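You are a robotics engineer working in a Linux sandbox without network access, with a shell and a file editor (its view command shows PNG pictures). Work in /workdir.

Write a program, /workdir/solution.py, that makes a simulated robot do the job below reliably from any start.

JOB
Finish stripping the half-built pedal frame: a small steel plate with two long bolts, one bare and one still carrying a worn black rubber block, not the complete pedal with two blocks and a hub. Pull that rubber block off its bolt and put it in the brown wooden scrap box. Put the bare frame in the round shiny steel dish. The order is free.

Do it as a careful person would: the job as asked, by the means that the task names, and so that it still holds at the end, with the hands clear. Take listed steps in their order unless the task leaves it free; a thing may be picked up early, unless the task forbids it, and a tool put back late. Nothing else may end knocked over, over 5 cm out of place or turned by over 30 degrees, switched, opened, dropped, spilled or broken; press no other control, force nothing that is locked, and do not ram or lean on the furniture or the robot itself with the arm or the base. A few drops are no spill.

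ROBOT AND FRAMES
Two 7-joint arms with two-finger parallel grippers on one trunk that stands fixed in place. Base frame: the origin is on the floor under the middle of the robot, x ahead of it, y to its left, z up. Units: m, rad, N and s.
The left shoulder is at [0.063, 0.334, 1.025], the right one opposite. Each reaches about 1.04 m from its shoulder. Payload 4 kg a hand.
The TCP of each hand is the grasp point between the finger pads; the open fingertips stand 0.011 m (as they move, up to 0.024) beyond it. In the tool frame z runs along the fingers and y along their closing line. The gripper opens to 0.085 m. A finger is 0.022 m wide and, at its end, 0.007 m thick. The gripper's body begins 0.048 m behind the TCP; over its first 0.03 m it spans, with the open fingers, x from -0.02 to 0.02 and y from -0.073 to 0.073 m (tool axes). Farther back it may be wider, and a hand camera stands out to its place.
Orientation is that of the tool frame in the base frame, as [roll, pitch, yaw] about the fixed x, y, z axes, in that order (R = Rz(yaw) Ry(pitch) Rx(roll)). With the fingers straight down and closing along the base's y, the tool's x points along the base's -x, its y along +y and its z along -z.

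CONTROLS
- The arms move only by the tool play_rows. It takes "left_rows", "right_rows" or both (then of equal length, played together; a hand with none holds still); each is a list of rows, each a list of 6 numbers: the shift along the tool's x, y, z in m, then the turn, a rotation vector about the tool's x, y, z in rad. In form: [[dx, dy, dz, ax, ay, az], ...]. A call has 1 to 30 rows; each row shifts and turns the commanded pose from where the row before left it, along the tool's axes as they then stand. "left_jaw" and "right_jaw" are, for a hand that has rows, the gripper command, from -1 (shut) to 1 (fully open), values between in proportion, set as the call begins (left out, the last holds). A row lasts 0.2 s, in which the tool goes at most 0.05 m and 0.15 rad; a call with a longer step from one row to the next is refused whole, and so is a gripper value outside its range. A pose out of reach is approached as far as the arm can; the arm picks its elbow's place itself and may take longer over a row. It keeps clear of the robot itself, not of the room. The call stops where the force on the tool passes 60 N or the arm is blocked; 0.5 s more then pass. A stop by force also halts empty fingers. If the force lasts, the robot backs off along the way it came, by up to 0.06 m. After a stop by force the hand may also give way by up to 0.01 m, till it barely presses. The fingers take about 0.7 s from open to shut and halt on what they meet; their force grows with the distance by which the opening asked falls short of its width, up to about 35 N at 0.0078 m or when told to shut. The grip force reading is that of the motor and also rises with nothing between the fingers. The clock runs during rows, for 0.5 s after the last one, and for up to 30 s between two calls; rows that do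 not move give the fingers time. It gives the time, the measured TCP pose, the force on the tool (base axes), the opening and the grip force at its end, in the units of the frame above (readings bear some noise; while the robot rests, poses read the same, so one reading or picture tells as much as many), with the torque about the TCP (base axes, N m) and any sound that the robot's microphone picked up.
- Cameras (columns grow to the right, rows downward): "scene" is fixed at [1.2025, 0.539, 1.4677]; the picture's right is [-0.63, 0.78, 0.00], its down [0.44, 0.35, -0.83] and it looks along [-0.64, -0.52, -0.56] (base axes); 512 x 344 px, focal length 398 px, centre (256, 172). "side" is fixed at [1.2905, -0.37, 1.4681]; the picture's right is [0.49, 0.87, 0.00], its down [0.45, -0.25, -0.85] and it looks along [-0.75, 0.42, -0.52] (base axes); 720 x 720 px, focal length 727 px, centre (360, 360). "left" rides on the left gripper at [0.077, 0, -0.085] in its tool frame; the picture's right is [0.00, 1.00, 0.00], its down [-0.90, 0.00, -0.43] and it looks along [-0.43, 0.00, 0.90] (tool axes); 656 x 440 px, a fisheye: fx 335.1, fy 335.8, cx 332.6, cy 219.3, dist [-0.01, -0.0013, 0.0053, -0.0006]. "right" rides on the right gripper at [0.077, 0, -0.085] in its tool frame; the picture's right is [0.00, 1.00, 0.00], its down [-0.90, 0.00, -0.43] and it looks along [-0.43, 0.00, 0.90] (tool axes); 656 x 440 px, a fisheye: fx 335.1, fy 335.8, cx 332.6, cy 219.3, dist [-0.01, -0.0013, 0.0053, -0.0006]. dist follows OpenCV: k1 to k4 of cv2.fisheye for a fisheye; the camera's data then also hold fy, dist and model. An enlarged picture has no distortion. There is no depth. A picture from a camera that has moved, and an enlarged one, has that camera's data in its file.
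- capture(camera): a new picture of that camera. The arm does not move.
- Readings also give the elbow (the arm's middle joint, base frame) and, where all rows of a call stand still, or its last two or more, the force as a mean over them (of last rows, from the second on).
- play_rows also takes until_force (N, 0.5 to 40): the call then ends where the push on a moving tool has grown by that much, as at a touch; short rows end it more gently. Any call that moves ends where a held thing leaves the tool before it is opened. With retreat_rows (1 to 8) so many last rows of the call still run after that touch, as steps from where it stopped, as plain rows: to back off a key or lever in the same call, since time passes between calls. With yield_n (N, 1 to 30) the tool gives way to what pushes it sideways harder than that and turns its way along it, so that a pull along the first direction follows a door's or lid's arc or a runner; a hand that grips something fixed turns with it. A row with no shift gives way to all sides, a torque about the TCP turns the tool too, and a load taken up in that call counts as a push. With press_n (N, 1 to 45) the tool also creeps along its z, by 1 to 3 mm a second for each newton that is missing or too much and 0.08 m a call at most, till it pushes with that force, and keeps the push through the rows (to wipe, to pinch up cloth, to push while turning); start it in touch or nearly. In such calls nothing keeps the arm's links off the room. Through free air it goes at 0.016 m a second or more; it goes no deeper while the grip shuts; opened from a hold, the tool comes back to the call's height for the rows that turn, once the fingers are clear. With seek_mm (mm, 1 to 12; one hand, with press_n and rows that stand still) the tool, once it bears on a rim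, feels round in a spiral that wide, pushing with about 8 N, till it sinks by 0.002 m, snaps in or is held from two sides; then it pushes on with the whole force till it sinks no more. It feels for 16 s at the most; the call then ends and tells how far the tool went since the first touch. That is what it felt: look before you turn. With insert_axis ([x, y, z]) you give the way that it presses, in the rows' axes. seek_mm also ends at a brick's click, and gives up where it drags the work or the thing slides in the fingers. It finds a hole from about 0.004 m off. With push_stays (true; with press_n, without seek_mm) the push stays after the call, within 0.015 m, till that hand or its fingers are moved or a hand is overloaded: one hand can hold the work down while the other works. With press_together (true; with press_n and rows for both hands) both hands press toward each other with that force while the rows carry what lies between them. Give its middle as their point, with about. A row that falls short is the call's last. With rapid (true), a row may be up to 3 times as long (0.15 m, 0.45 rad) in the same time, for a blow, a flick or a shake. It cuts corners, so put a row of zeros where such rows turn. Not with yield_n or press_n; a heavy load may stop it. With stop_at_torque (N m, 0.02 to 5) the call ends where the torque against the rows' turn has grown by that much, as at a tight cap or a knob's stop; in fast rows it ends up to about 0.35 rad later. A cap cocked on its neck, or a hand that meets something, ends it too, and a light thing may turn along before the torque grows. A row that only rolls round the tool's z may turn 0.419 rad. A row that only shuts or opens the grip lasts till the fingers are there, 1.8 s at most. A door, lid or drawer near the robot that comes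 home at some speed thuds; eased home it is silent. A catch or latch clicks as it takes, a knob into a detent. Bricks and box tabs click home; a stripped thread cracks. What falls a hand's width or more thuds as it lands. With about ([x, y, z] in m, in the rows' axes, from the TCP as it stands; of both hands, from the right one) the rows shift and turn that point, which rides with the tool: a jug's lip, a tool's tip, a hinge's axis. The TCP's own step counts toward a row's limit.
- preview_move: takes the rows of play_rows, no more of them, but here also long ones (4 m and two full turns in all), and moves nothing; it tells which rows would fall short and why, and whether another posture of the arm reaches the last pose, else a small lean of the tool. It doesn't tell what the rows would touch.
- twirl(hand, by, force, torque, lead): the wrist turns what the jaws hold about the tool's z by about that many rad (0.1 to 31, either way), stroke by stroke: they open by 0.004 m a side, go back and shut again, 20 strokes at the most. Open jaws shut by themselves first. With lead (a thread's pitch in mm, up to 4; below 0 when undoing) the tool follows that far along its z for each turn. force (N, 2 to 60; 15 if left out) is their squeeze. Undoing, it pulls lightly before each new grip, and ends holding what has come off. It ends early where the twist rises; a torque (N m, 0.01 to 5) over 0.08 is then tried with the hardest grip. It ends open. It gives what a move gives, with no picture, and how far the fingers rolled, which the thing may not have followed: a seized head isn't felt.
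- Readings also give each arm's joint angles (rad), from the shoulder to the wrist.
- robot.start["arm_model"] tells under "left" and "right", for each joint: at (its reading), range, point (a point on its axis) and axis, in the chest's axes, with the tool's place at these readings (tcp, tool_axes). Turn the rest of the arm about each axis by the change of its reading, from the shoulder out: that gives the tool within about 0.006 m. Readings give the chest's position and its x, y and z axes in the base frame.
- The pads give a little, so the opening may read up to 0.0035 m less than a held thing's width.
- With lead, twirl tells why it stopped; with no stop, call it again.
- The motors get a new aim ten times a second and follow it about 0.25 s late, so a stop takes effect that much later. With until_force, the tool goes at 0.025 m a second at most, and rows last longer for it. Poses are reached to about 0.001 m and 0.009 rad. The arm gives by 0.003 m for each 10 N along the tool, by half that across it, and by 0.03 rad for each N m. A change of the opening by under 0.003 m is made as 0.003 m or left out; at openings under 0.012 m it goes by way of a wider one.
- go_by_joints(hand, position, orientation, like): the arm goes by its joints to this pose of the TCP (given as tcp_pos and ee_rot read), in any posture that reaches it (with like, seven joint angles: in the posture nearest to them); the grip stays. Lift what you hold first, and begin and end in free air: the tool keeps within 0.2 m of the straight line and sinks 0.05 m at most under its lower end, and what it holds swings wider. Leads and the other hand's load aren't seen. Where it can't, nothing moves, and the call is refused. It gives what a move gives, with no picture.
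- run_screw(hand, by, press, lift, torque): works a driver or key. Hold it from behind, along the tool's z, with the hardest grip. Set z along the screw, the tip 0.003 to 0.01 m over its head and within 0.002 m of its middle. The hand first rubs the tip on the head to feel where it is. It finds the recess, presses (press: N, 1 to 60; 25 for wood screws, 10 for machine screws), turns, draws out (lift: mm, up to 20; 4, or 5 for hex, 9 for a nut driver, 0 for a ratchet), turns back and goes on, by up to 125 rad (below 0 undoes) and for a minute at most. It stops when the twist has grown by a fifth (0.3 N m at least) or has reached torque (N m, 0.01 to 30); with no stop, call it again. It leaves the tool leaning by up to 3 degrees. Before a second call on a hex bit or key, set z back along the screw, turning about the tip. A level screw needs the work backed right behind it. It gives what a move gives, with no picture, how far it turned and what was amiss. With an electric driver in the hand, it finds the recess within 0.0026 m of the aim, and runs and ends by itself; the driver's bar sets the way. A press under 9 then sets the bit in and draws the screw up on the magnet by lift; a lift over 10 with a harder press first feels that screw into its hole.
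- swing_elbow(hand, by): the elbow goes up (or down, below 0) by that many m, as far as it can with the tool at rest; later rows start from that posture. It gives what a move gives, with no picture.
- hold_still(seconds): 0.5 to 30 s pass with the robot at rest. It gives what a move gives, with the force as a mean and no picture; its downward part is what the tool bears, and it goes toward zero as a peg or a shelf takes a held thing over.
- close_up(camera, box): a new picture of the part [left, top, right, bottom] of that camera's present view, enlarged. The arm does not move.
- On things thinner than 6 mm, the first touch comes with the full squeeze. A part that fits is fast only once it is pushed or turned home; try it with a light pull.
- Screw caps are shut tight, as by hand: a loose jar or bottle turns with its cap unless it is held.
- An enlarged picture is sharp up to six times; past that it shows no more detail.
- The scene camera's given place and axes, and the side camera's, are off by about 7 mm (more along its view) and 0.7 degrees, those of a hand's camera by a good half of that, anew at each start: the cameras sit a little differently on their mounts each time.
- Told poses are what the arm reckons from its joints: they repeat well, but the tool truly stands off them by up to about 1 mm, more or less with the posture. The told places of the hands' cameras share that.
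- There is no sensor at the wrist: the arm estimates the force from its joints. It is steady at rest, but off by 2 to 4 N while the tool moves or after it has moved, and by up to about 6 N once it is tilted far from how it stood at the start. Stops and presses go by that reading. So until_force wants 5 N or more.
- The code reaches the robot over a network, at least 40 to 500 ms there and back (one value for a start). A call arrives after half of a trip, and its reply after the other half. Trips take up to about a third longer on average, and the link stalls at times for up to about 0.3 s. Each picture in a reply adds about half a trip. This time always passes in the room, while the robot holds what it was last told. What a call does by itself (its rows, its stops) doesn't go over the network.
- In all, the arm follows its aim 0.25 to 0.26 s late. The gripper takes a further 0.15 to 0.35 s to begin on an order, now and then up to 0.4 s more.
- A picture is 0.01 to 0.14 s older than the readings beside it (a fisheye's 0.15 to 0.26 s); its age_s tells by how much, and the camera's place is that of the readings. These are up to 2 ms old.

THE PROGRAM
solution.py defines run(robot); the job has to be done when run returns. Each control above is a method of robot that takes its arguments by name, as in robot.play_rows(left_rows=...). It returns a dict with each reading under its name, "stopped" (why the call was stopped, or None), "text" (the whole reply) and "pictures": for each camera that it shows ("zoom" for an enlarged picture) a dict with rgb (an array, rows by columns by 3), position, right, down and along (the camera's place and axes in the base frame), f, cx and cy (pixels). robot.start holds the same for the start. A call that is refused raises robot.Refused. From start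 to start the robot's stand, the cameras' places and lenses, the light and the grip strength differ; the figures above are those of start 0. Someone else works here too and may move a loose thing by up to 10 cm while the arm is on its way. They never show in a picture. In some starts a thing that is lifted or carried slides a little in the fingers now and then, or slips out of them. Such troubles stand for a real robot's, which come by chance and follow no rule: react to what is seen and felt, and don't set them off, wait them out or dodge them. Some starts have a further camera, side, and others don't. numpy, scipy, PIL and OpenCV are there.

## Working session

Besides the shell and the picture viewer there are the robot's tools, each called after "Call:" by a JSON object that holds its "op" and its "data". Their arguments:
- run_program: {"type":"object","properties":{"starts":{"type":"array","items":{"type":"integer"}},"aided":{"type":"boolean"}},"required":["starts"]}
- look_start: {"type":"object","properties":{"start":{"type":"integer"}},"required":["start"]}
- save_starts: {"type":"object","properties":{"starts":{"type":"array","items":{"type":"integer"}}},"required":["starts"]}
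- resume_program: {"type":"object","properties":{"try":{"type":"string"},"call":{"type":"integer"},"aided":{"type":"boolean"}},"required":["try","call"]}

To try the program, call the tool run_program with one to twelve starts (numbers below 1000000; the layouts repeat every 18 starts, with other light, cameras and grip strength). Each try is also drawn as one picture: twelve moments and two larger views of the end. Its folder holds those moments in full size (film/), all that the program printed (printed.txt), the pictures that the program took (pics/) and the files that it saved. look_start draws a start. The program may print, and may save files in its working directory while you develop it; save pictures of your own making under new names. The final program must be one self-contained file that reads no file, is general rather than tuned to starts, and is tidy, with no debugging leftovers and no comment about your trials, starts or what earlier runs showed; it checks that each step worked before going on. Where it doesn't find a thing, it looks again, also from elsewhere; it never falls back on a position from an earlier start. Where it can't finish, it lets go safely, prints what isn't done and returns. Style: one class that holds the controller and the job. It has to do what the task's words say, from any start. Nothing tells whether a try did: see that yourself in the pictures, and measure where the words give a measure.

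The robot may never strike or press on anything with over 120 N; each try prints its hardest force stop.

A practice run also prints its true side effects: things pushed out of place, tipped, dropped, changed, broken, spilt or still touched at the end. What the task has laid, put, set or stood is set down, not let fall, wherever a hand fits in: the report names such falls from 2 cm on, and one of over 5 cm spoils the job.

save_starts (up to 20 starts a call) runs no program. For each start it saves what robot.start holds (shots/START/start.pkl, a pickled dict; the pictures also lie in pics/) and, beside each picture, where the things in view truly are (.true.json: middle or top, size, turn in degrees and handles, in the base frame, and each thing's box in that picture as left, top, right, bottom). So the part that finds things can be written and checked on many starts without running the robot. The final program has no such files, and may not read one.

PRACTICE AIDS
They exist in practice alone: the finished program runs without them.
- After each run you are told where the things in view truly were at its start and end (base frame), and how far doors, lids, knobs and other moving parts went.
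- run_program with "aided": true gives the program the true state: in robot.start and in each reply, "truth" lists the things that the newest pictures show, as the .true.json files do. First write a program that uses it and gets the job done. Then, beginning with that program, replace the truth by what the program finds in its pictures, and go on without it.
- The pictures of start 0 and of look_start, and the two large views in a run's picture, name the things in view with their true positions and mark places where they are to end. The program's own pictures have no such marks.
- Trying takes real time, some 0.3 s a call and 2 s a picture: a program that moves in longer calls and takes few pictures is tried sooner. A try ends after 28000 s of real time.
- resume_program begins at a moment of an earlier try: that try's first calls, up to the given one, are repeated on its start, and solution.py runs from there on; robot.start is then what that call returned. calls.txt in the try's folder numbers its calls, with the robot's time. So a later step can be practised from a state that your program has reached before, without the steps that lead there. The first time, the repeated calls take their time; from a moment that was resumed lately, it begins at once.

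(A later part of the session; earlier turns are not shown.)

```bash
cd /workdir; ls; wc -l src/*.py dev/wrap.py; cat src/a_head.py
```

```text
__pycache__
dev
pics
runs
shots
show.py
solution.py
src
src_v1
start0
  315 src/a_head.py
  419 src/b_see.py
  259 src/c_job.py
   52 dev/wrap.py
 1045 total
"""Strip the half-built pedal frame: rubber block into the scrap box, bare frame into the dish.

The right hand lifts the frame by its block and holds it out with the bolts level. The left hand
takes the plate, and the hands draw apart till the block is off. Then each hand lays its part down
by feel. Everything is found with the two hand cameras, by fitting the outlines of the things to
the edges in the pictures.
"""
from contextlib import suppress
from itertools import combinations, product
from types import SimpleNamespace

import cv2
import numpy as np
from scipy.ndimage import maximum_filter
from scipy.optimize import least_squares
from scipy.spatial.transform import Rotation

rad = np.radians
UP = np.array([0.0, 0.0, 1.0])
SIDE = {"left": 1, "right": -1}
OTHER = {"left": "right", "right": "left"}

# The robot (m, rad). Places are those of the left side; the right side mirrors them.
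FULL_OPENING, GRASP_OPENING = 0.085, 0.042
PAD_HALF = 0.011
SHOULDER = np.array([0.063, 0.334, 1.025])
UPPER_ARM, FOREARM, WRIST_BACK, WRIST_REACH = 0.42, 0.314, 0.31, 0.725
EASY_POSTURE = [0.3, 0.3, 0.0, 1.8, 0.0, 0.0, 0.0]
CAMERA_PLACE, CLEAR_SIGHT = np.array([0.077, 0, -0.085]), np.array([-0.28, 0, 0.96])

# Poses of the left hand: x, y, height over the table (m), azimuth and pitch (degrees).
SURVEY_POSES = [(0.56, 0.17, 0.33, 0, 55), (0.62, 0.3, 0.3, -35, 45), (0.68, 0.3, 0.25, -80, 25)]
PARK_POSE = (0.52, 0.4, 0.3, -20, 50)
TURNING_PLACE = (0.58, 0.25, 0.3)
TRAVEL_HEIGHT, LIFT_HEIGHT, LOW_GRASP = 0.19, 0.14, 0.02
VIEW_PITCH = rad(55)
WORKSPACE_MIDDLE, WORKSPACE_HALF = (0.73, 0.0), (0.27, 0.56)
MEETING_AREA = (0.62, -0.03), (0.685, 0.05)

# The things (m). The frame's x axis runs towards the block's bolt, its z axis along the bolts.
BOLT_OFFSET, BOLT_RADIUS, BOLT_TOP = 0.023, 0.0025, 0.094
PLATE_HEIGHT, PLATE_WIDTH = 0.003, 0.024
BLOCK_DEPTH, BLOCK_WIDTH, BLOCK_LENGTH = 0.022, 0.025, 0.082
FRAME_MIDDLE, BLOCK_MIDDLE = np.array([0, 0, 0.041]), np.array([BOLT_OFFSET, 0, 0.045])
BOX_HALF, BOX_WALL, BOX_HEIGHT, BOX_FLOOR = np.array([0.13, 0.1]), 0.01, 0.1, 0.01
DISH_RADIUS, DISH_HEIGHT, DISH_FLOOR_RADIUS, DISH_FLOOR = 0.0745, 0.041, 0.063, 0.014

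# The shapes in which each thing can turn up, and the score from which an outline counts as seen.
TOPPLED = ("pedal on its block", "pedal on its left", "pedal on its right")
LOOKS = {"pedal": ("upright pedal", *TOPPLED),
         "block": ("lying block", "upright block"),
         "frame": ("lying frame", "upright frame", "leaning frame")}
GOOD_FIT = {"box": 0.6, "dish": 0.6, "upright pedal": 0.66, **dict.fromkeys(TOPPLED, 0.55),
            "lying block": 0.6, "upright block": 0.6,
            "lying frame": 0.45, "upright frame": 0.48, "leaning frame": 0.48}

# How each shape is taken: the part gripped, the hand's azimuths to the shape and its pitches,
# the shape as which it is set down, and the change of pitch that this takes (degrees).
GRASPS = {
    "upright pedal": ("block", (-90, 90), (20, 30, 40), "upright pedal", 0),
    **dict.fromkeys(TOPPLED, ("block", (0,), (120, 110, 100), "upright pedal", -90)),
    "lying block": ("block", (0, 180, 20, 200, -20, 160), (85, 70, 58, 48), "lying block", 0),
    "upright block": ("block", (0, 90, 180, 270), (20, 30, 40), "lying block", 80),
    "lying frame": ("plate faces", (0, 180), (85, 70, 58, 48), "lying frame", 0),
    "upright frame": ("plate edges", (0, 180), (42, 34), "upright frame", 0),
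    "leaning frame": ("plate edges", (0, 180), (42, 34), "upright frame", 0),
}

# Openings between which the shut fingers have hold of each part.
GRIP_WIDTHS = {"block": (0.018, 0.031), "plate edges": (0.013, 0.028), "plate faces": (0.0008, 0.007)}

# Where each thing is set down: the floor's height, the height from which the hand comes down,
# the last stretch that it goes by feel (m), and its best azimuth to the right hand (degrees).
TARGETS = {"pedal": "bench", "block": "box", "frame": "dish"}
LANDINGS = {"bench": (0.0, 0.15, 0.02, 0), "box": (BOX_FLOOR, 0.165, 0.06, 90), "dish": (DISH_FLOOR, 0.12, 0.02, 0)}

MAX_SETBACKS = 10


class Setback(Exception):
    """A step did not work."""


def turn(vector):
    """Rotation matrix of a rotation vector."""
    return Rotation.from_rotvec(vector).as_matrix()


def heading(angle):
    """Level unit vector with this azimuth."""
    return np.array([np.cos(angle), np.sin(angle), 0.0])


def wrap(angle):
    return (angle + np.pi) % (2 * np.pi) - np.pi


def aim(azimuth, pitch):
    """Tool axes that point along an azimuth, pitched down, with the camera on top."""
    z = np.cos(pitch) * heading(azimuth) - np.sin(pitch) * UP
    y = heading(azimuth - np.pi / 2)
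    return np.column_stack([np.cross(y, z), y, z])


def azimuth_of(axes):
    return np.arctan2(axes[0, 1], -axes[1, 1])


def lattice(*ranges, count=2):
    """Evenly spaced points that fill a cuboid."""
    return np.array(list(product(*(np.linspace(*r, count) for r in ranges))))


def circle(radius, z, x=0.0, count=48):
    return np.array([radius * heading(a) + [x, 0, z] for a in np.arange(count) * 2 * np.pi / count])


def fingertip(opening):
    """How far the fingertips stand beyond the TCP."""
    return 0.024 - 0.013 * (max(opening, 0) / FULL_OPENING) ** 1.5


def between(start, end, share):
    """The pose that lies a share of the way from one pose (position, axes) to another."""
    swing = Rotation.from_matrix(start[1].T @ end[1]).as_rotvec()
    return start[0] + share * (end[0] - start[0]), start[1] @ turn(share * swing)


def steps_between(start, end, shift, angle):
    """How many steps lead from one pose to another, none of which shifts or turns by more than given."""
    swing = Rotation.from_matrix(start[1].T @ end[1]).magnitude()
    return int(max(np.linalg.norm(end[0] - start[0]) / shift, swing / angle)) + 1


def hand_parts(opening):
    """The hand as convex clouds of points in the tool frame: six finger parts, palm, the rest."""
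    tip, gap = fingertip(opening), opening / 2
    finger = [lattice((-PAD_HALF, PAD_HALF), (gap, gap + 0.008), (tip - 0.038, tip), count=3)]
    joints = [lattice((-0.012, 0.012), (gap, gap + 0.013), (tip - 0.02, tip - 0.018)),
              lattice((-0.016, 0.016), (gap, gap + 0.031), (tip - 0.058, tip - 0.045)),
              lattice((-0.02, 0.02), (0.01, 0.068), (-0.092, -0.073))]
    finger += [np.linspace(a, b, 4).reshape(-1, 3) for a, b in zip(joints, joints[1:])]
    body = [((-0.02, 0.02), (-0.04, 0.04), (-0.085, -0.052)),
            ((-0.038, 0.038), (-0.04, 0.04), (-0.2, -0.085)),
            ((-0.054, -0.037), (-0.016, 0.016), (-0.124, -0.087)),
            ((0.038, 0.099), (-0.015, 0.015), (-0.12, -0.086)),
            ((0.035, 0.078), (-0.045, 0.045), (-0.169, -0.142)),
            ((-0.045, 0.045), (-0.045, 0.045), (-0.35, -0.2))]
    return [p * [1, s, 1] for p in finger for s in (1, -1)] + [lattice(*b, count=5) for b in body]


def make_shape(wires=(), solids=(), rubber=(), middle=(0, 0, 0), anchor=(0, 0, 0), tilt=(0, 0, 0),
               spacing=0.004, period=2 * np.pi):
    """A thing's model as it rests, tilted about z, y and x (degrees), with its origin below its middle.

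    Wires are closed edges, solids are convex, and rubber is a solid that looks dark. The anchor
    is the point by which the thing is taken; the period is the turn after which it looks the same.
    """
    attitude = Rotation.from_euler("zyx", tilt, degrees=True).as_matrix()
    parts = [p @ attitude.T for p in (*wires, *solids, *rubber)]
    shift = np.r_[(attitude @ middle)[:2], min(np.vstack(parts)[:, 2].min(), 0)]
    parts = [p - shift for p in parts]
    cloud = [np.linspace(p, np.roll(p, 1 if i < len(wires) else 8, axis=0), 2 + 120 // len(p))
             for i, p in enumerate(parts)]
    return SimpleNamespace(wires=parts[:len(wires)], solids=parts[len(wires):],
                           dark=[0] * len(solids) + [1] * len(rubber), spacing=spacing, period=period,
                           middle=attitude @ middle - shift, anchor=attitude @ anchor - shift,
                           cloud=np.vstack([c.reshape(-1, 3) for c in cloud]))


def make_shapes():
    """Models of all that the job handles. The pedal is the frame with the block still on it."""
    edge = [(0, 12), (4.5, 11.1), (9, 8), (24, 8), (28, 6.9), (30.9, 4), (32, 0)]
    quarter = np.array([[x / 1000, y / 1000, PLATE_HEIGHT] for x, y in edge])
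    half = np.vstack([quarter[:-1], quarter[:0:-1] * [1, -1, 1]])
    plate = [np.vstack([half, half * [-1, -1, 1]]), circle(0.0085, PLATE_HEIGHT, count=16)]
    bolts = [np.vstack([circle(BOLT_RADIUS, z, x, 8) for z in (0, BOLT_TOP)])
             for x in (-BOLT_OFFSET, BOLT_OFFSET)]
    section = np.array([[x * s, y * t, 0] for x, y in ((0.5, 0.33), (0.33, 0.5))
                        for s in (1, -1) for t in (1, -1)]) * [BLOCK_DEPTH, BLOCK_WIDTH, 0]
    block = np.vstack([section * scale + s * (BLOCK_LENGTH / 2 - inset) * UP
                       for scale, inset in ((0.75, 0), (1, 0.008)) for s in (1, -1)])
    frame = {"wires": plate, "solids": bolts, "middle": FRAME_MIDDLE}
    pedal = {**frame, "rubber": [block + BLOCK_MIDDLE], "anchor": BLOCK_MIDDLE + 0.01 * UP}
    corners = np.array([[1, 1], [-1, 1], [-1, -1], [1, -1]])
    box = [np.c_[corners * (BOX_HALF - inset), [BOX_HEIGHT] * 4] for inset in (0, BOX_WALL)]
    dish = [circle(DISH_RADIUS, DISH_HEIGHT), circle(DISH_FLOOR_RADIUS, DISH_FLOOR)]
    return {
        "box": make_shape(box, spacing=0.02, period=np.pi),
        "dish": make_shape(dish, spacing=0.008, period=0),
        "upright pedal": make_shape(**pedal),
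        **{name: make_shape(**pedal, tilt=(roll, 90, 0)) for name, roll in zip(TOPPLED, (0, 90, -90))},
        "lying block": make_shape(rubber=[block], tilt=(0, 90, 0), period=np.pi),
        "upright block": make_shape(rubber=[block], anchor=0.01 * UP, period=np.pi / 2),
        "lying frame": make_shape(**frame, anchor=PLATE_HEIGHT * UP, tilt=(0, 0, 96)),
        "upright frame": make_shape(**frame, anchor=0.014 * UP, period=np.pi),
        "leaning frame": make_shape(**frame, anchor=0.014 * UP, tilt=(0, 0, 15)),
    }


def project(view, points):
    """Pixel positions of points in a fisheye picture."""
    local = (np.asarray(points, np.float32) - np.float32(view.origin)) @ np.float32(view.axes)
    radius = np.hypot(local[..., 0], local[..., 1]) + 1e-9
    angle = np.minimum(np.arctan2(radius, local[..., 2]), 1.6)
    square = angle * angle
    k1, k2, k3, k4 = view.distortion
    scale = angle * (1 + square * (k1 + square * (k2 + square * (k3 + square * k4)))) / radius
    return local[..., :2] * scale[..., None] * view.focus + view.centre


def sample(image, pixels):
    """Values of an image at an array (rows, columns, 2) of pixel positions; zero outside it."""
    return cv2.remap(image, np.float32(pixels), None, cv2.INTER_LINEAR)


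def blur(image, sigma):
    return cv2.GaussianBlur(image, (0, 0), sigma)


def mount(view, error):
    """Place a view's camera: its told pose plus the mounting error (a shift and a turn)."""
    view.origin = view.told_origin + view.told_axes @ error[:3]
    view.axes = view.told_axes @ turn(error[3:])


def top_view(view, height, step):
    """A level plane ahead of the robot as a view shows it: texture, where it is valid, points."""
    x, y = np.meshgrid(np.arange(0.4, 1.15, step), np.arange(-0.65, 0.65, step))
    points = np.float32(np.dstack([x, y, np.full_like(x, height)]))
    pixels = project(view, points)
    texture = sample(blur(view.log_rgb.mean(axis=2), step / 0.003), pixels)
    texture = blur(texture, 1) - blur(texture, 6)
    texture /= np.sqrt(blur(texture ** 2, 8) + 1e-4)
    near = np.linalg.norm(points - view.origin, axis=2) < 2 * (view.origin[2] - height)
    valid = cv2.erode(np.uint8(near & (sample(view.clear, pixels) > 0.99)), np.ones((9, 9), np.uint8))
    return SimpleNamespace(view=view, texture=texture, valid=valid, points=points)


def shared_spots(first, second):
    """Spots that two top views both show: for each view, the rays to them in its camera's axes."""
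    a, b = (np.uint8(np.clip(128 + 45 * top.texture, 0, 255)) for top in (first, second))
    here = cv2.goodFeaturesToTrack(a, 250, 0.01, 14, mask=first.valid & second.valid, blockSize=15)
    if here is None:
        return None
    there = cv2.calcOpticalFlowPyrLK(a, b, here, None, winSize=(25, 25), maxLevel=2)[0]
    likeness = [cv2.matchTemplate(cv2.getRectSubPix(a, (25, 25), p), cv2.getRectSubPix(b, (25, 25), q),
                                  cv2.TM_CCOEFF_NORMED)[0, 0] for p, q in zip(here[:, 0], there[:, 0])]
    good = (np.array(likeness) > 0.7) & (sample(second.valid, there)[:, 0] > 0)
    if not good.any():
        return None
    return [(top.view, (sample(top.points, spots[good])[:, 0] - top.view.origin) @ top.view.axes)
            for top, spots in ((first, here), (second, there))]


def edge_map(view, sigma):
    """Per pixel, scaled by the local contrast: the edge's direction (doubled) and its slope."""
    if sigma not in view.edges:
        smooth = blur(view.log_rgb, 1.0)
        gx, gy = (cv2.Sobel(smooth, -1, *order, scale=1 / 8) for order in ((1, 0), (0, 1)))
        spread = np.sqrt(max(sigma ** 2 - 1, 0.1))
        xx, xy, yy = (blur(a.mean(axis=2), spread) for a in (gx * gx, gx * gy, gy * gy))
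        energy = 0.5 * (xx + yy + blur(xx + yy, 2.5 * sigma)) + 0.012 ** 2
        slopes = [blur(g.mean(axis=2), spread) / np.sqrt(energy) for g in (gx, gy)]
        view.edges[sigma] = np.dstack([(xx - yy) / energy, 2 * xy / energy, *slopes]) * view.clear[..., None]
    return view.edges[sigma]


def outline(shape, yaw, place, view, thinning=1):
    """Points along the outline that a shape shows in a view, with weights for the edge map."""
    axes = turn(yaw * UP)
    ahead = (place - view.origin) / np.linalg.norm(place - view.origin)
    across = np.cross(view.axes[:, 1], ahead)
    plane = np.column_stack([across, np.cross(ahead, across)])

    def flatten(points):
        return (points - view.origin) @ plane / ((points - view.origin) @ ahead)[:, None]

    solids = [solid @ axes.T + place for solid in shape.solids]
    hulls = [s[cv2.convexHull(np.float32(flatten(s)), returnPoints=False)[:, 0]] for s in solids]
    loops = hulls + [wire @ axes.T + place for wire in shape.wires]
    sides = np.vstack([np.roll(loop, -1, axis=0) - loop for loop in loops])
    lengths = np.linalg.norm(sides, axis=1) + 1e-9
    ends = np.cumsum(lengths)
    marks = np.arange(shape.spacing / 2, ends[-1], shape.spacing * thinning)
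    index = np.searchsorted(ends, marks)
    along = sides[index] / lengths[index, None]
    points = np.vstack(loops)[index] + sides[index] - along * (ends[index] - marks)[:, None]
    owners = np.repeat(np.arange(len(loops)), [len(loop) for loop in loops])[index]
    shown = np.ones(len(points), bool)
    for number, hull in enumerate(map(flatten, hulls)):
        side, offset = np.roll(hull, -1, axis=0) - hull, flatten(points)[:, None] - hull
        covered = (side[:, 0] * offset[..., 1] > side[:, 1] * offset[..., 0]).all(axis=1)
        shown &= ~covered | (owners == number)
    tangent = project(view, points + 0.002 * along) - project(view, points)
    normal = np.arctan2(-tangent[:, 0], tangent[:, 1])
    signed = 0.5 * np.array(shape.dark + [0] * len(shape.wires))[owners]
    weights = np.column_stack([np.cos(2 * normal) * (1 - signed), np.sin(2 * normal) * (1 - signed),
                               np.cos(normal) * signed, np.sin(normal) * signed])
    return np.float32(points[shown]), np.float32(weights[shown])


def match(shape, yaw, place, views, shifts=((0, 0, 0),), sigma=1.0, thinning=1, share=0.65):
    """How well a shape's outline lies on the edges in the views, for each shift of its place.

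    The score drops where less than the given share of the outline is in sight.
    """
    total, seen, count = 0.0, 0.0, 0
    for view in views:
        points, weights = outline(shape, yaw, place, view, thinning)
        pixels = project(view, points + np.float32(shifts)[:, None])
        total += sample(edge_map(view, sigma), pixels).reshape(len(shifts), -1) @ weights.ravel()
        seen += sample(view.clear, pixels).sum(axis=1)
        count += len(points)
    return total / np.maximum(seen, share * count)
```

```bash
cd /workdir; cat src/b_see.py
```

```text
class PedalJob:
    """Controls the robot and does the job."""

    def __init__(self, robot):
        self.robot = robot
        self.readings = dict(robot.start)
        self.shapes = make_shapes()
        self.camera_error = {hand: np.zeros(6) for hand in SIDE}
        self.table = None
        self.bench = None
        self.first_views = []
        self.things = {}
        self.held = {}
        self.to_do = {"pedal": "the rubber block is still on its bolt",
                      "block": "the rubber block is not in the scrap box",
                      "frame": "the bare frame is not in the dish"}

    # ------------------------------------------------------------------ readings

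    def call(self, control, **arguments):
        reply = getattr(self.robot, control)(**arguments)
        self.readings.update(reply)
        return reply

    def position(self, hand):
        return np.array(self.readings[f"{hand}_tcp_pos"])

    def axes(self, hand):
        return Rotation.from_euler("xyz", self.readings[f"{hand}_ee_rot"]).as_matrix()

    def pose(self, hand):
        return self.position(hand), self.axes(hand)

    def opening(self, hand):
        return self.readings[f"{hand}_gripper_width"]

    # ------------------------------------------------------------------ moving

    def act(self, control, **arguments):
        """Make a move and check the grips after it. Tells whether a touch that was asked for ended it."""
        stopped = self.call(control, **arguments)["stopped"]
        if stopped and self.held:
            self.call("hold_still", seconds=0.5)
        for hand in list(self.held):
            if not self.holds(hand):
                raise Setback(f"the {hand} hand lost the {self.note_let_go(hand).key}")
        if stopped and "until_force" not in arguments:
            raise Setback(stopped)
        return bool(stopped)

    def move(self, hand, position, axes=None, step=0.035, **guard):
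        """Go straight to a pose. Tells whether a touch ended the move before that."""
        start = self.pose(hand)
        end = position, start[1] if axes is None else axes
        count = steps_between(start, end, step, 0.12)
        poses = [between(start, end, i / count) for i in range(count + 1)]
        rows = [[*((p1 - p0) @ a0).tolist(), *Rotation.from_matrix(a0.T @ a1).as_rotvec().tolist()]
                for (p0, a0), (p1, a1) in zip(poses, poses[1:])]
        return any(self.act("play_rows", **{f"{hand}_rows": rows[first:first + 30]}, **guard)
                   for first in range(0, count, 30))

    def reached(self, hand, position, axes):
        return steps_between(self.pose(hand), (position, axes), 0.006, 0.05) == 1

    def go(self, hand, position, axes, step=0.035, **guard):
        """Go straight to a pose through free air, and make sure of getting there."""
        if self.move(hand, position, axes, step, **guard) or not self.reached(hand, position, axes):
            raise Setback(f"the {hand} hand did not get to where it was sent")

    def shift(self, hand, by, step=0.01):
        self.move(hand, self.position(hand) + by, step=step)

    def rise(self, hand, height):
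        """Go up, if need be, till the TCP is that high over the table."""
        missing = self.table + height - self.position(hand)[2]
        if missing > 0.003:
            self.shift(hand, missing * UP, step=0.02)

    def back_off(self, hand):
        """Draw the fingers back from between the things that they stand at."""
        self.shift(hand, -0.07 * self.axes(hand)[:, 2], step=0.012)

    def raise_elbow(self, hand):
        """Swing a sunken elbow back to the top of its circle, which keeps the arm off the table."""
        span = self.position(hand) - WRIST_BACK * self.axes(hand)[:, 2] - SHOULDER * [1, SIDE[hand], 1]
        length = np.linalg.norm(span)
        along = min((UPPER_ARM ** 2 - FOREARM ** 2 + length ** 2) / (2 * length), UPPER_ARM)
        top = SHOULDER[2] + (along * span[2] + np.sqrt(UPPER_ARM ** 2 - along ** 2) * np.hypot(*span[:2])) / length
        sag = float(top - self.readings[f"{hand}_elbow"][2])
        if sag > 0.04:
            with suppress(self.robot.Refused):
                self.act("swing_elbow", hand=hand, by=sag)

    def glide(self, hand, position, axes):
        """Go towards a far pose in short legs, with the elbow kept up."""
        start, end = self.pose(hand), (position, axes)
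        legs = steps_between(start, end, 0.2, 0.6)
        for leg in range(legs):
            self.move(hand, *between(start, end, (leg + 1) / legs))
            self.raise_elbow(hand)

    def turn_hand(self, hand, axes):
        """Give the hand these axes high over the table, in a posture that leaves its joints room."""
        x, y, height = TURNING_PLACE
        self.rise(hand, TRAVEL_HEIGHT + 0.03)
        with suppress(self.robot.Refused):
            self.act("go_by_joints", hand=hand, position=[x, y * SIDE[hand], float(self.table + height)],
                     orientation=Rotation.from_matrix(axes).as_euler("xyz").tolist(), like=EASY_POSTURE)

    def travel(self, hand, position, axes, height=TRAVEL_HEIGHT):
        """Go to a pose by way of a height that is clear of the things on the table."""
        if self.reached(hand, position, axes):
            return
        above = np.r_[position[:2], max(position[2], self.table + height)]
        self.rise(hand, height)
        self.glide(hand, above, axes)
        if not self.reached(hand, above, axes):
            self.turn_hand(hand, axes)
            self.glide(hand, above, axes)
        if not self.reached(hand, position, axes):
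            self.go(hand, position, axes)

    def take_pose(self, hand, pose):
        x, y, height, azimuth, pitch = pose
        self.travel(hand, np.array([x, y * SIDE[hand], self.table + height]),
                    aim(rad(azimuth) * SIDE[hand], rad(pitch)))

    def touch_down(self, hand, depth):
        """Lower the hand till it meets something at the same height twice, then ease off."""
        goal, last = self.position(hand) - depth * UP, np.inf
        for _ in range(8):
            if not self.move(hand, goal, step=0.0012, until_force=6):
                break
            height = self.position(hand)[2]
            if abs(height - last) < 0.0015:
                self.shift(hand, 0.001 * UP)
                return
            last = height
            self.shift(hand, 0.004 * UP)
        raise Setback(f"the {hand} hand felt nothing firm below it")

    def fits(self, hand, position, axes, opening=GRASP_OPENING, spare=(), margin=0.012):
        """Whether a pose is in reach and keeps the hand clear of the known things, but those spared."""
        wrist = position - WRIST_BACK * axes[:, 2]
        points = np.vstack(hand_parts(opening)) @ axes.T + position
        if np.linalg.norm(wrist - SHOULDER * [1, SIDE[hand], 1]) > WRIST_REACH \
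                or axes[:, 2] @ heading(-SIDE[hand] * rad(37)) < -0.15 or points[:, 2].min() < self.table - 0.003:
            return False
        points = points[points[:, 2] < self.table + BOX_HEIGHT + margin]
        for key, thing in self.things.items():
            gaps = points[:, None] - (self.shapes[thing.name].cloud @ turn(thing.yaw * UP).T + thing.place)
            if key not in spare and ((np.hypot(gaps[..., 0], gaps[..., 1]) < margin) & (gaps[..., 2] < margin)).any():
                return False
        return True

    # ------------------------------------------------------------------ gripping

    def set_opening(self, hand, opening):
        self.call("play_rows", **{f"{hand}_rows": [[0] * 6], f"{hand}_jaw": 2 * opening / FULL_OPENING - 1})

    def grip(self, hand, middle, axes, **notes):
        """Shut the fingers on a thing with this middle and these axes, and make sure that they hold it.

        The notes give its key, the part gripped, and the shape and the hand's pitch with which it rests.
        """
        before, (position, tool) = self.opening(hand), self.pose(hand)
        self.set_opening(hand, 0)
        self.held[hand] = SimpleNamespace(middle=(middle - position) @ tool, axes=tool.T @ axes, **notes)
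        if not self.holds(hand):
            del self.held[hand]
            self.set_opening(hand, before)
            raise Setback(f"the {hand} hand missed the {notes['part']}")

    def holds(self, hand):
        narrowest, widest = GRIP_WIDTHS[self.held[hand].part]
        return narrowest < self.opening(hand) < widest

    def held_pose(self, hand):
        """The middle and the axes of what a hand holds."""
        position, tool = self.pose(hand)
        return position + tool @ self.held[hand].middle, tool @ self.held[hand].axes

    def note_let_go(self, hand):
        """Note that a hand's load now lies somewhere below it; gives the grip that it had."""
        place = np.r_[self.held_pose(hand)[0][:2], self.table]
        grip = self.held.pop(hand)
        self.things[grip.key] = SimpleNamespace(name=grip.rest, place=place, yaw=0.0)
        return grip

    def release(self, hand):
        self.note_let_go(hand)
        self.set_opening(hand, self.opening(hand) + 0.012)
        self.back_off(hand)

    # ------------------------------------------------------------------ seeing

    def make_view(self, hand, picture):
        """A hand camera's picture with its geometry and a mask of what the hands leave clear.

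        The other hand is left unmasked while it holds the pedal, which is then in front of it.
        """
        view = SimpleNamespace(
            hand=hand, edges={}, log_rgb=np.log(np.float32(picture["rgb"]) + 15),
            told_origin=np.array(picture["position"]),
            told_axes=np.column_stack([picture[k] for k in ("right", "down", "along")]),
            focus=np.float32([picture["f"], picture["fy"]]),
            centre=np.float32([picture["cx"], picture["cy"]]), distortion=[float(k) for k in picture["dist"]])
        mount(view, self.camera_error[hand])
        rows, columns = np.indices(view.log_rgb.shape[:2])
        hidden = np.uint8(np.hypot(columns - view.centre[0], rows - view.centre[1]) > 1.02 * view.focus[0])
        offering = OTHER[hand] in self.held and self.held[OTHER[hand]].key == "pedal"
        for owner in (hand,) if offering else SIDE:
            for part in hand_parts(self.opening(owner))[:7 if owner == hand else None]:
                cloud = part @ self.axes(owner).T + self.position(owner)
                cloud = cloud[(cloud - view.origin) @ view.axes[:, 2] > 0.01]
                if len(cloud):
                    cv2.fillConvexPoly(hidden, cv2.convexHull(np.int32(project(view, cloud))), 1)
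        margin = 9 if self.camera_error[hand].any() else 27
        view.clear = np.float32(1 - cv2.dilate(hidden, np.ones((margin, margin), np.uint8)))
        return view

    def look(self, hand):
        return self.make_view(hand, self.call("capture", camera=hand)["pictures"][hand])

    def survey(self):
        """Views of the whole workspace, taken by the hands that are empty."""
        views = []
        for hand in SIDE:
            if hand not in self.held:
                for pose in SURVEY_POSES:
                    self.take_pose(hand, pose)
                    views.append(self.look(hand))
                self.take_pose(hand, PARK_POSE)
        return views

    def find_table(self, views):
        """Take the height of the level plane on which the views agree best as the table's."""
        def agreement(height):
            tops = [top_view(view, height, 0.005) for view in views]
            return sum((a.texture * b.texture * a.valid * b.valid).sum() for a, b in combinations(tops, 2))

        self.table = max(np.arange(0.55, min(view.origin[2] for view in views) - 0.2, 0.006), key=agreement)

    def calibrate(self, views):
        """Fit the cameras' mounting errors and the table's height to spots seen in two views."""
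        tops = [top_view(view, self.table, 0.0015) for view in views]
        pairs = [pair for pair in (shared_spots(a, b) for a, b in combinations(tops, 2)) if pair]

        def misses(guess):
            for view in views:
                mount(view, guess[:6] if view.hand == "left" else guess[6:12])
            gaps = [guess[:12] / np.tile([0.004] * 3 + [0.007] * 3, 2)]
            for pair in pairs:
                hits = []
                for view, rays in pair:
                    rays = rays @ view.axes.T
                    hits.append(view.origin + rays * ((guess[12] - view.origin[2]) / rays[:, 2:]))
                gaps.append((hits[0] - hits[1])[:, :2].ravel() / 0.001)
            return np.concatenate(gaps)

        guess = np.r_[self.camera_error["left"], self.camera_error["right"], self.table]
        for tolerance in (3, 0.7):
            guess = least_squares(misses, guess, loss="cauchy", f_scale=tolerance, x_scale=0.003).x
        if (np.abs(misses(guess)) < 1).sum() < 300:
            raise Setback("the pictures do not agree on where the table is")
        self.camera_error, self.table = {"left": guess[:6], "right": guess[6:12]}, guess[12]

    def refine(self, name, place, yaw, views, reach=0.006, share=0.65):
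        """The best pose of a shape near a guess, as a thing with its score and the views used."""
        shape = self.shapes[name]
        size = np.abs(shape.cloud[:, :2]).max()
        steps = np.c_[lattice((-1, 1), (-1, 1), count=7), np.zeros(49)]
        for sigma in (2.0, 2.0, 1.0, 1.0, 1.0):
            yaws = yaw + np.linspace(-1, 1, 5) * reach / size if shape.period else [yaw]
            scores = np.array([match(shape, a, place, views, steps * reach, sigma, share=share) for a in yaws])
            i, j = np.unravel_index(scores.argmax(), scores.shape)
            yaw, place, reach = yaws[i], place + steps[j] * reach, reach * 0.55
        return SimpleNamespace(name=name, place=place, yaw=wrap(yaw), score=scores.max(), views=views)

    def search(self, name, middle, half, views, count=4):
        """The best few poses of a shape in a level rectangle, the best first."""
        shape = self.shapes[name]
        yaws = np.arange(0, shape.period or 1e-3, rad(5 if name == "box" else 15))
        step = np.clip(min(np.linalg.norm(view.origin - middle) for view in views) / 70, 0.002, 0.005)
        tiles = np.ceil(np.array(half) / 0.07).astype(int)
        size = np.array(half) / tiles
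        x, y = np.meshgrid(*(np.arange(-s, s, step) for s in size))
        shifts = np.column_stack([x.ravel(), y.ravel(), np.zeros(x.size)])
        rough = []
        for tile in np.ndindex(*tiles):
            place = middle + np.r_[size * (2 * np.array(tile) + 1 - tiles), 0]
            scores = np.array([match(shape, a, place, views, shifts, 2.0, 2).reshape(x.shape) for a in yaws])
            for a, i, j in np.argwhere(scores == maximum_filter(scores, size=(3, 5, 5))):
                rough.append((scores[a, i, j], place + [x[i, j], y[i, j], 0], yaws[a]))
        rough = sorted(rough, key=lambda pose: -pose[0])[:count]
        return sorted((self.refine(name, *pose[1:], views) for pose in rough), key=lambda thing: -thing.score)

    def search_workspace(self, name, views, count=4):
        return self.search(name, np.r_[WORKSPACE_MIDDLE, self.table], WORKSPACE_HALF, views, count)

    def may_be_ours(self, thing):
        """Whether a fit is to something outside the box that is the upright pedal or came there of late."""
        earlier = match(self.shapes[thing.name], thing.yaw, thing.place, self.first_views)[0]
        return not self.in_box(thing.place) and (thing.name == "upright pedal" or earlier < 0.7 * thing.score)

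    def is_good(self, thing):
        """Whether a fit is good enough to act on; on an upright pedal the block must fit by itself, too."""
        if thing.name == "upright pedal":
            foot = thing.place + turn(thing.yaw * UP) @ BLOCK_MIDDLE - BLOCK_LENGTH / 2 * UP
            if match(self.shapes["upright block"], thing.yaw, foot, thing.views)[0] < 0.5:
                return False
        return thing.score > GOOD_FIT[thing.name]

    def in_box(self, place):
        """Whether a point lies over the floor of the box."""
        box = self.things["box"]
        return (np.abs((place - box.place) @ turn(box.yaw * UP))[:2] < BOX_HALF - BOX_WALL).all()

    def find_container(self, name, views=None):
        """Find the box or the dish anywhere in the workspace, in these views or else in new ones."""
        for _ in range(2):
            thing = self.search_workspace(name, views or self.survey(), 3)[0]
            if thing.score > GOOD_FIT[name]:
                self.things[name] = thing
                return
            views = None
        raise Setback(f"the {name} was not found")

    def container_stands(self, hand, name):
        """Look whether the box or the dish is still in its place; if it is not, find it again."""
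        known, views = self.things[name], [self.look(hand)]
        thing = self.refine(name, known.place, known.yaw, views, share=0.35)
        if thing.score < GOOD_FIT[name]:
            thing = self.search(name, known.place, (0.13, 0.13), views)[0]
        if thing.score < GOOD_FIT[name]:
            self.find_container(name, views + self.survey())
        else:
            self.things[name] = thing
        return np.linalg.norm(self.things[name].place - known.place) < 0.008

    def close_views(self, hand, place):
        """Two views of a place from near by and from different sides, by that hand if it can."""
        views = []
        for viewer, inward in product((hand, OTHER[hand]), (20, 65, -20, 100)):
            axes = aim(-SIDE[viewer] * rad(inward), rad(42))
            position = place + 0.04 * UP - axes @ (CAMERA_PLACE + 0.25 * CLEAR_SIGHT)
            if len(views) < 2 and viewer not in self.held and self.fits(viewer, position, axes):
                if OTHER[viewer] not in self.held:
                    self.take_pose(OTHER[viewer], PARK_POSE)
                self.travel(viewer, position, axes)
                views.append(self.look(viewer))
        return views

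    def inspect(self, hand, key, place):
        """Look closely at a place for the pedal, the block or the frame; gives the thing or None."""
        views = self.close_views(hand, place)
        for half in (0.045, 0.13) if views else ():
            fits = [self.search(name, place, (half, half), views)[0] for name in LOOKS[key]]
            fits = [thing for thing in fits if self.is_good(thing) and self.may_be_ours(thing)]
            if fits:
                return max(fits, key=lambda thing: thing.score)
        return None

    def find_anywhere(self, hand, key):
        """Survey the workspace for the pedal, the block or the frame, and inspect the likeliest places."""
        views = self.survey()
        fits = [thing for name in LOOKS[key] for thing in self.search_workspace(name, views, 8)
                if self.may_be_ours(thing)]
        tried = []
        for thing in sorted(fits, key=lambda thing: -thing.score):
            if len(tried) < 3 and thing.score > 0.5 * GOOD_FIT[thing.name] \
                    and all(np.linalg.norm(thing.place - place) > 0.05 for place in tried):
                tried.append(thing.place)
                found = self.inspect(hand, key, thing.place)
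                if found:
                    return found
        return None

    def locate(self, key):
        """Find the pedal, the block or the frame: where it was last known, else anywhere."""
        hand, known = "left" if key == "frame" else "right", self.things.get(key)
        thing = self.inspect(hand, key, known.place) if known else None
        if not thing:
            self.things.pop(key, None)
            thing = self.find_anywhere(hand, key)
        if thing:
            self.things[key] = thing
        return thing

    def frame_is_in_dish(self):
        """Look into the dish from two sides for the bare frame."""
        dish = self.things["dish"]
        views = self.close_views("left", dish.place)
        dish = self.search("dish", dish.place, (0.13, 0.13), views)[0]
        if dish.score > GOOD_FIT["dish"]:
            self.things["dish"] = dish
        fits = [self.search(name, self.things["dish"].place + DISH_FLOOR * UP, (0.045, 0.045), views)[0]
                for name in LOOKS["frame"]]
        return any(thing.score > 0.85 * GOOD_FIT[thing.name] for thing in fits)

    def look_at_hold(self):
        """See from the left hand whether the pedal has slid or turned between the right hand's pads."""
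        view, grip, (middle, axes) = self.look("left"), self.held["right"], self.held_pose("right")
        slides = np.c_[np.zeros(31 ** 2), lattice((-0.015, 0.015), (-0.015, 0.015), count=31)]
        fits = []
        for tilt in rad(np.arange(-15, 16, 3)):
            tilted = axes @ turn([tilt, 0, 0])
            local = SimpleNamespace(**{**vars(view), "origin": (view.origin - middle) @ tilted + FRAME_MIDDLE,
                                       "axes": tilted.T @ view.axes})
            scores = match(self.shapes["upright pedal"], 0, np.zeros(3), [local], slides)
            scores -= 4 * np.linalg.norm(slides, axis=1) + 0.3 * abs(tilt)
            fits.append((scores.max(), tilt, slides[scores.argmax()]))
        score, tilt, slide = max(fits, key=lambda fit: fit[0])
        if score > 0.4:
            grip.axes = grip.axes @ turn([tilt, 0, 0])
            grip.middle = grip.middle + grip.axes @ slide
        return score, tilt, slide
```

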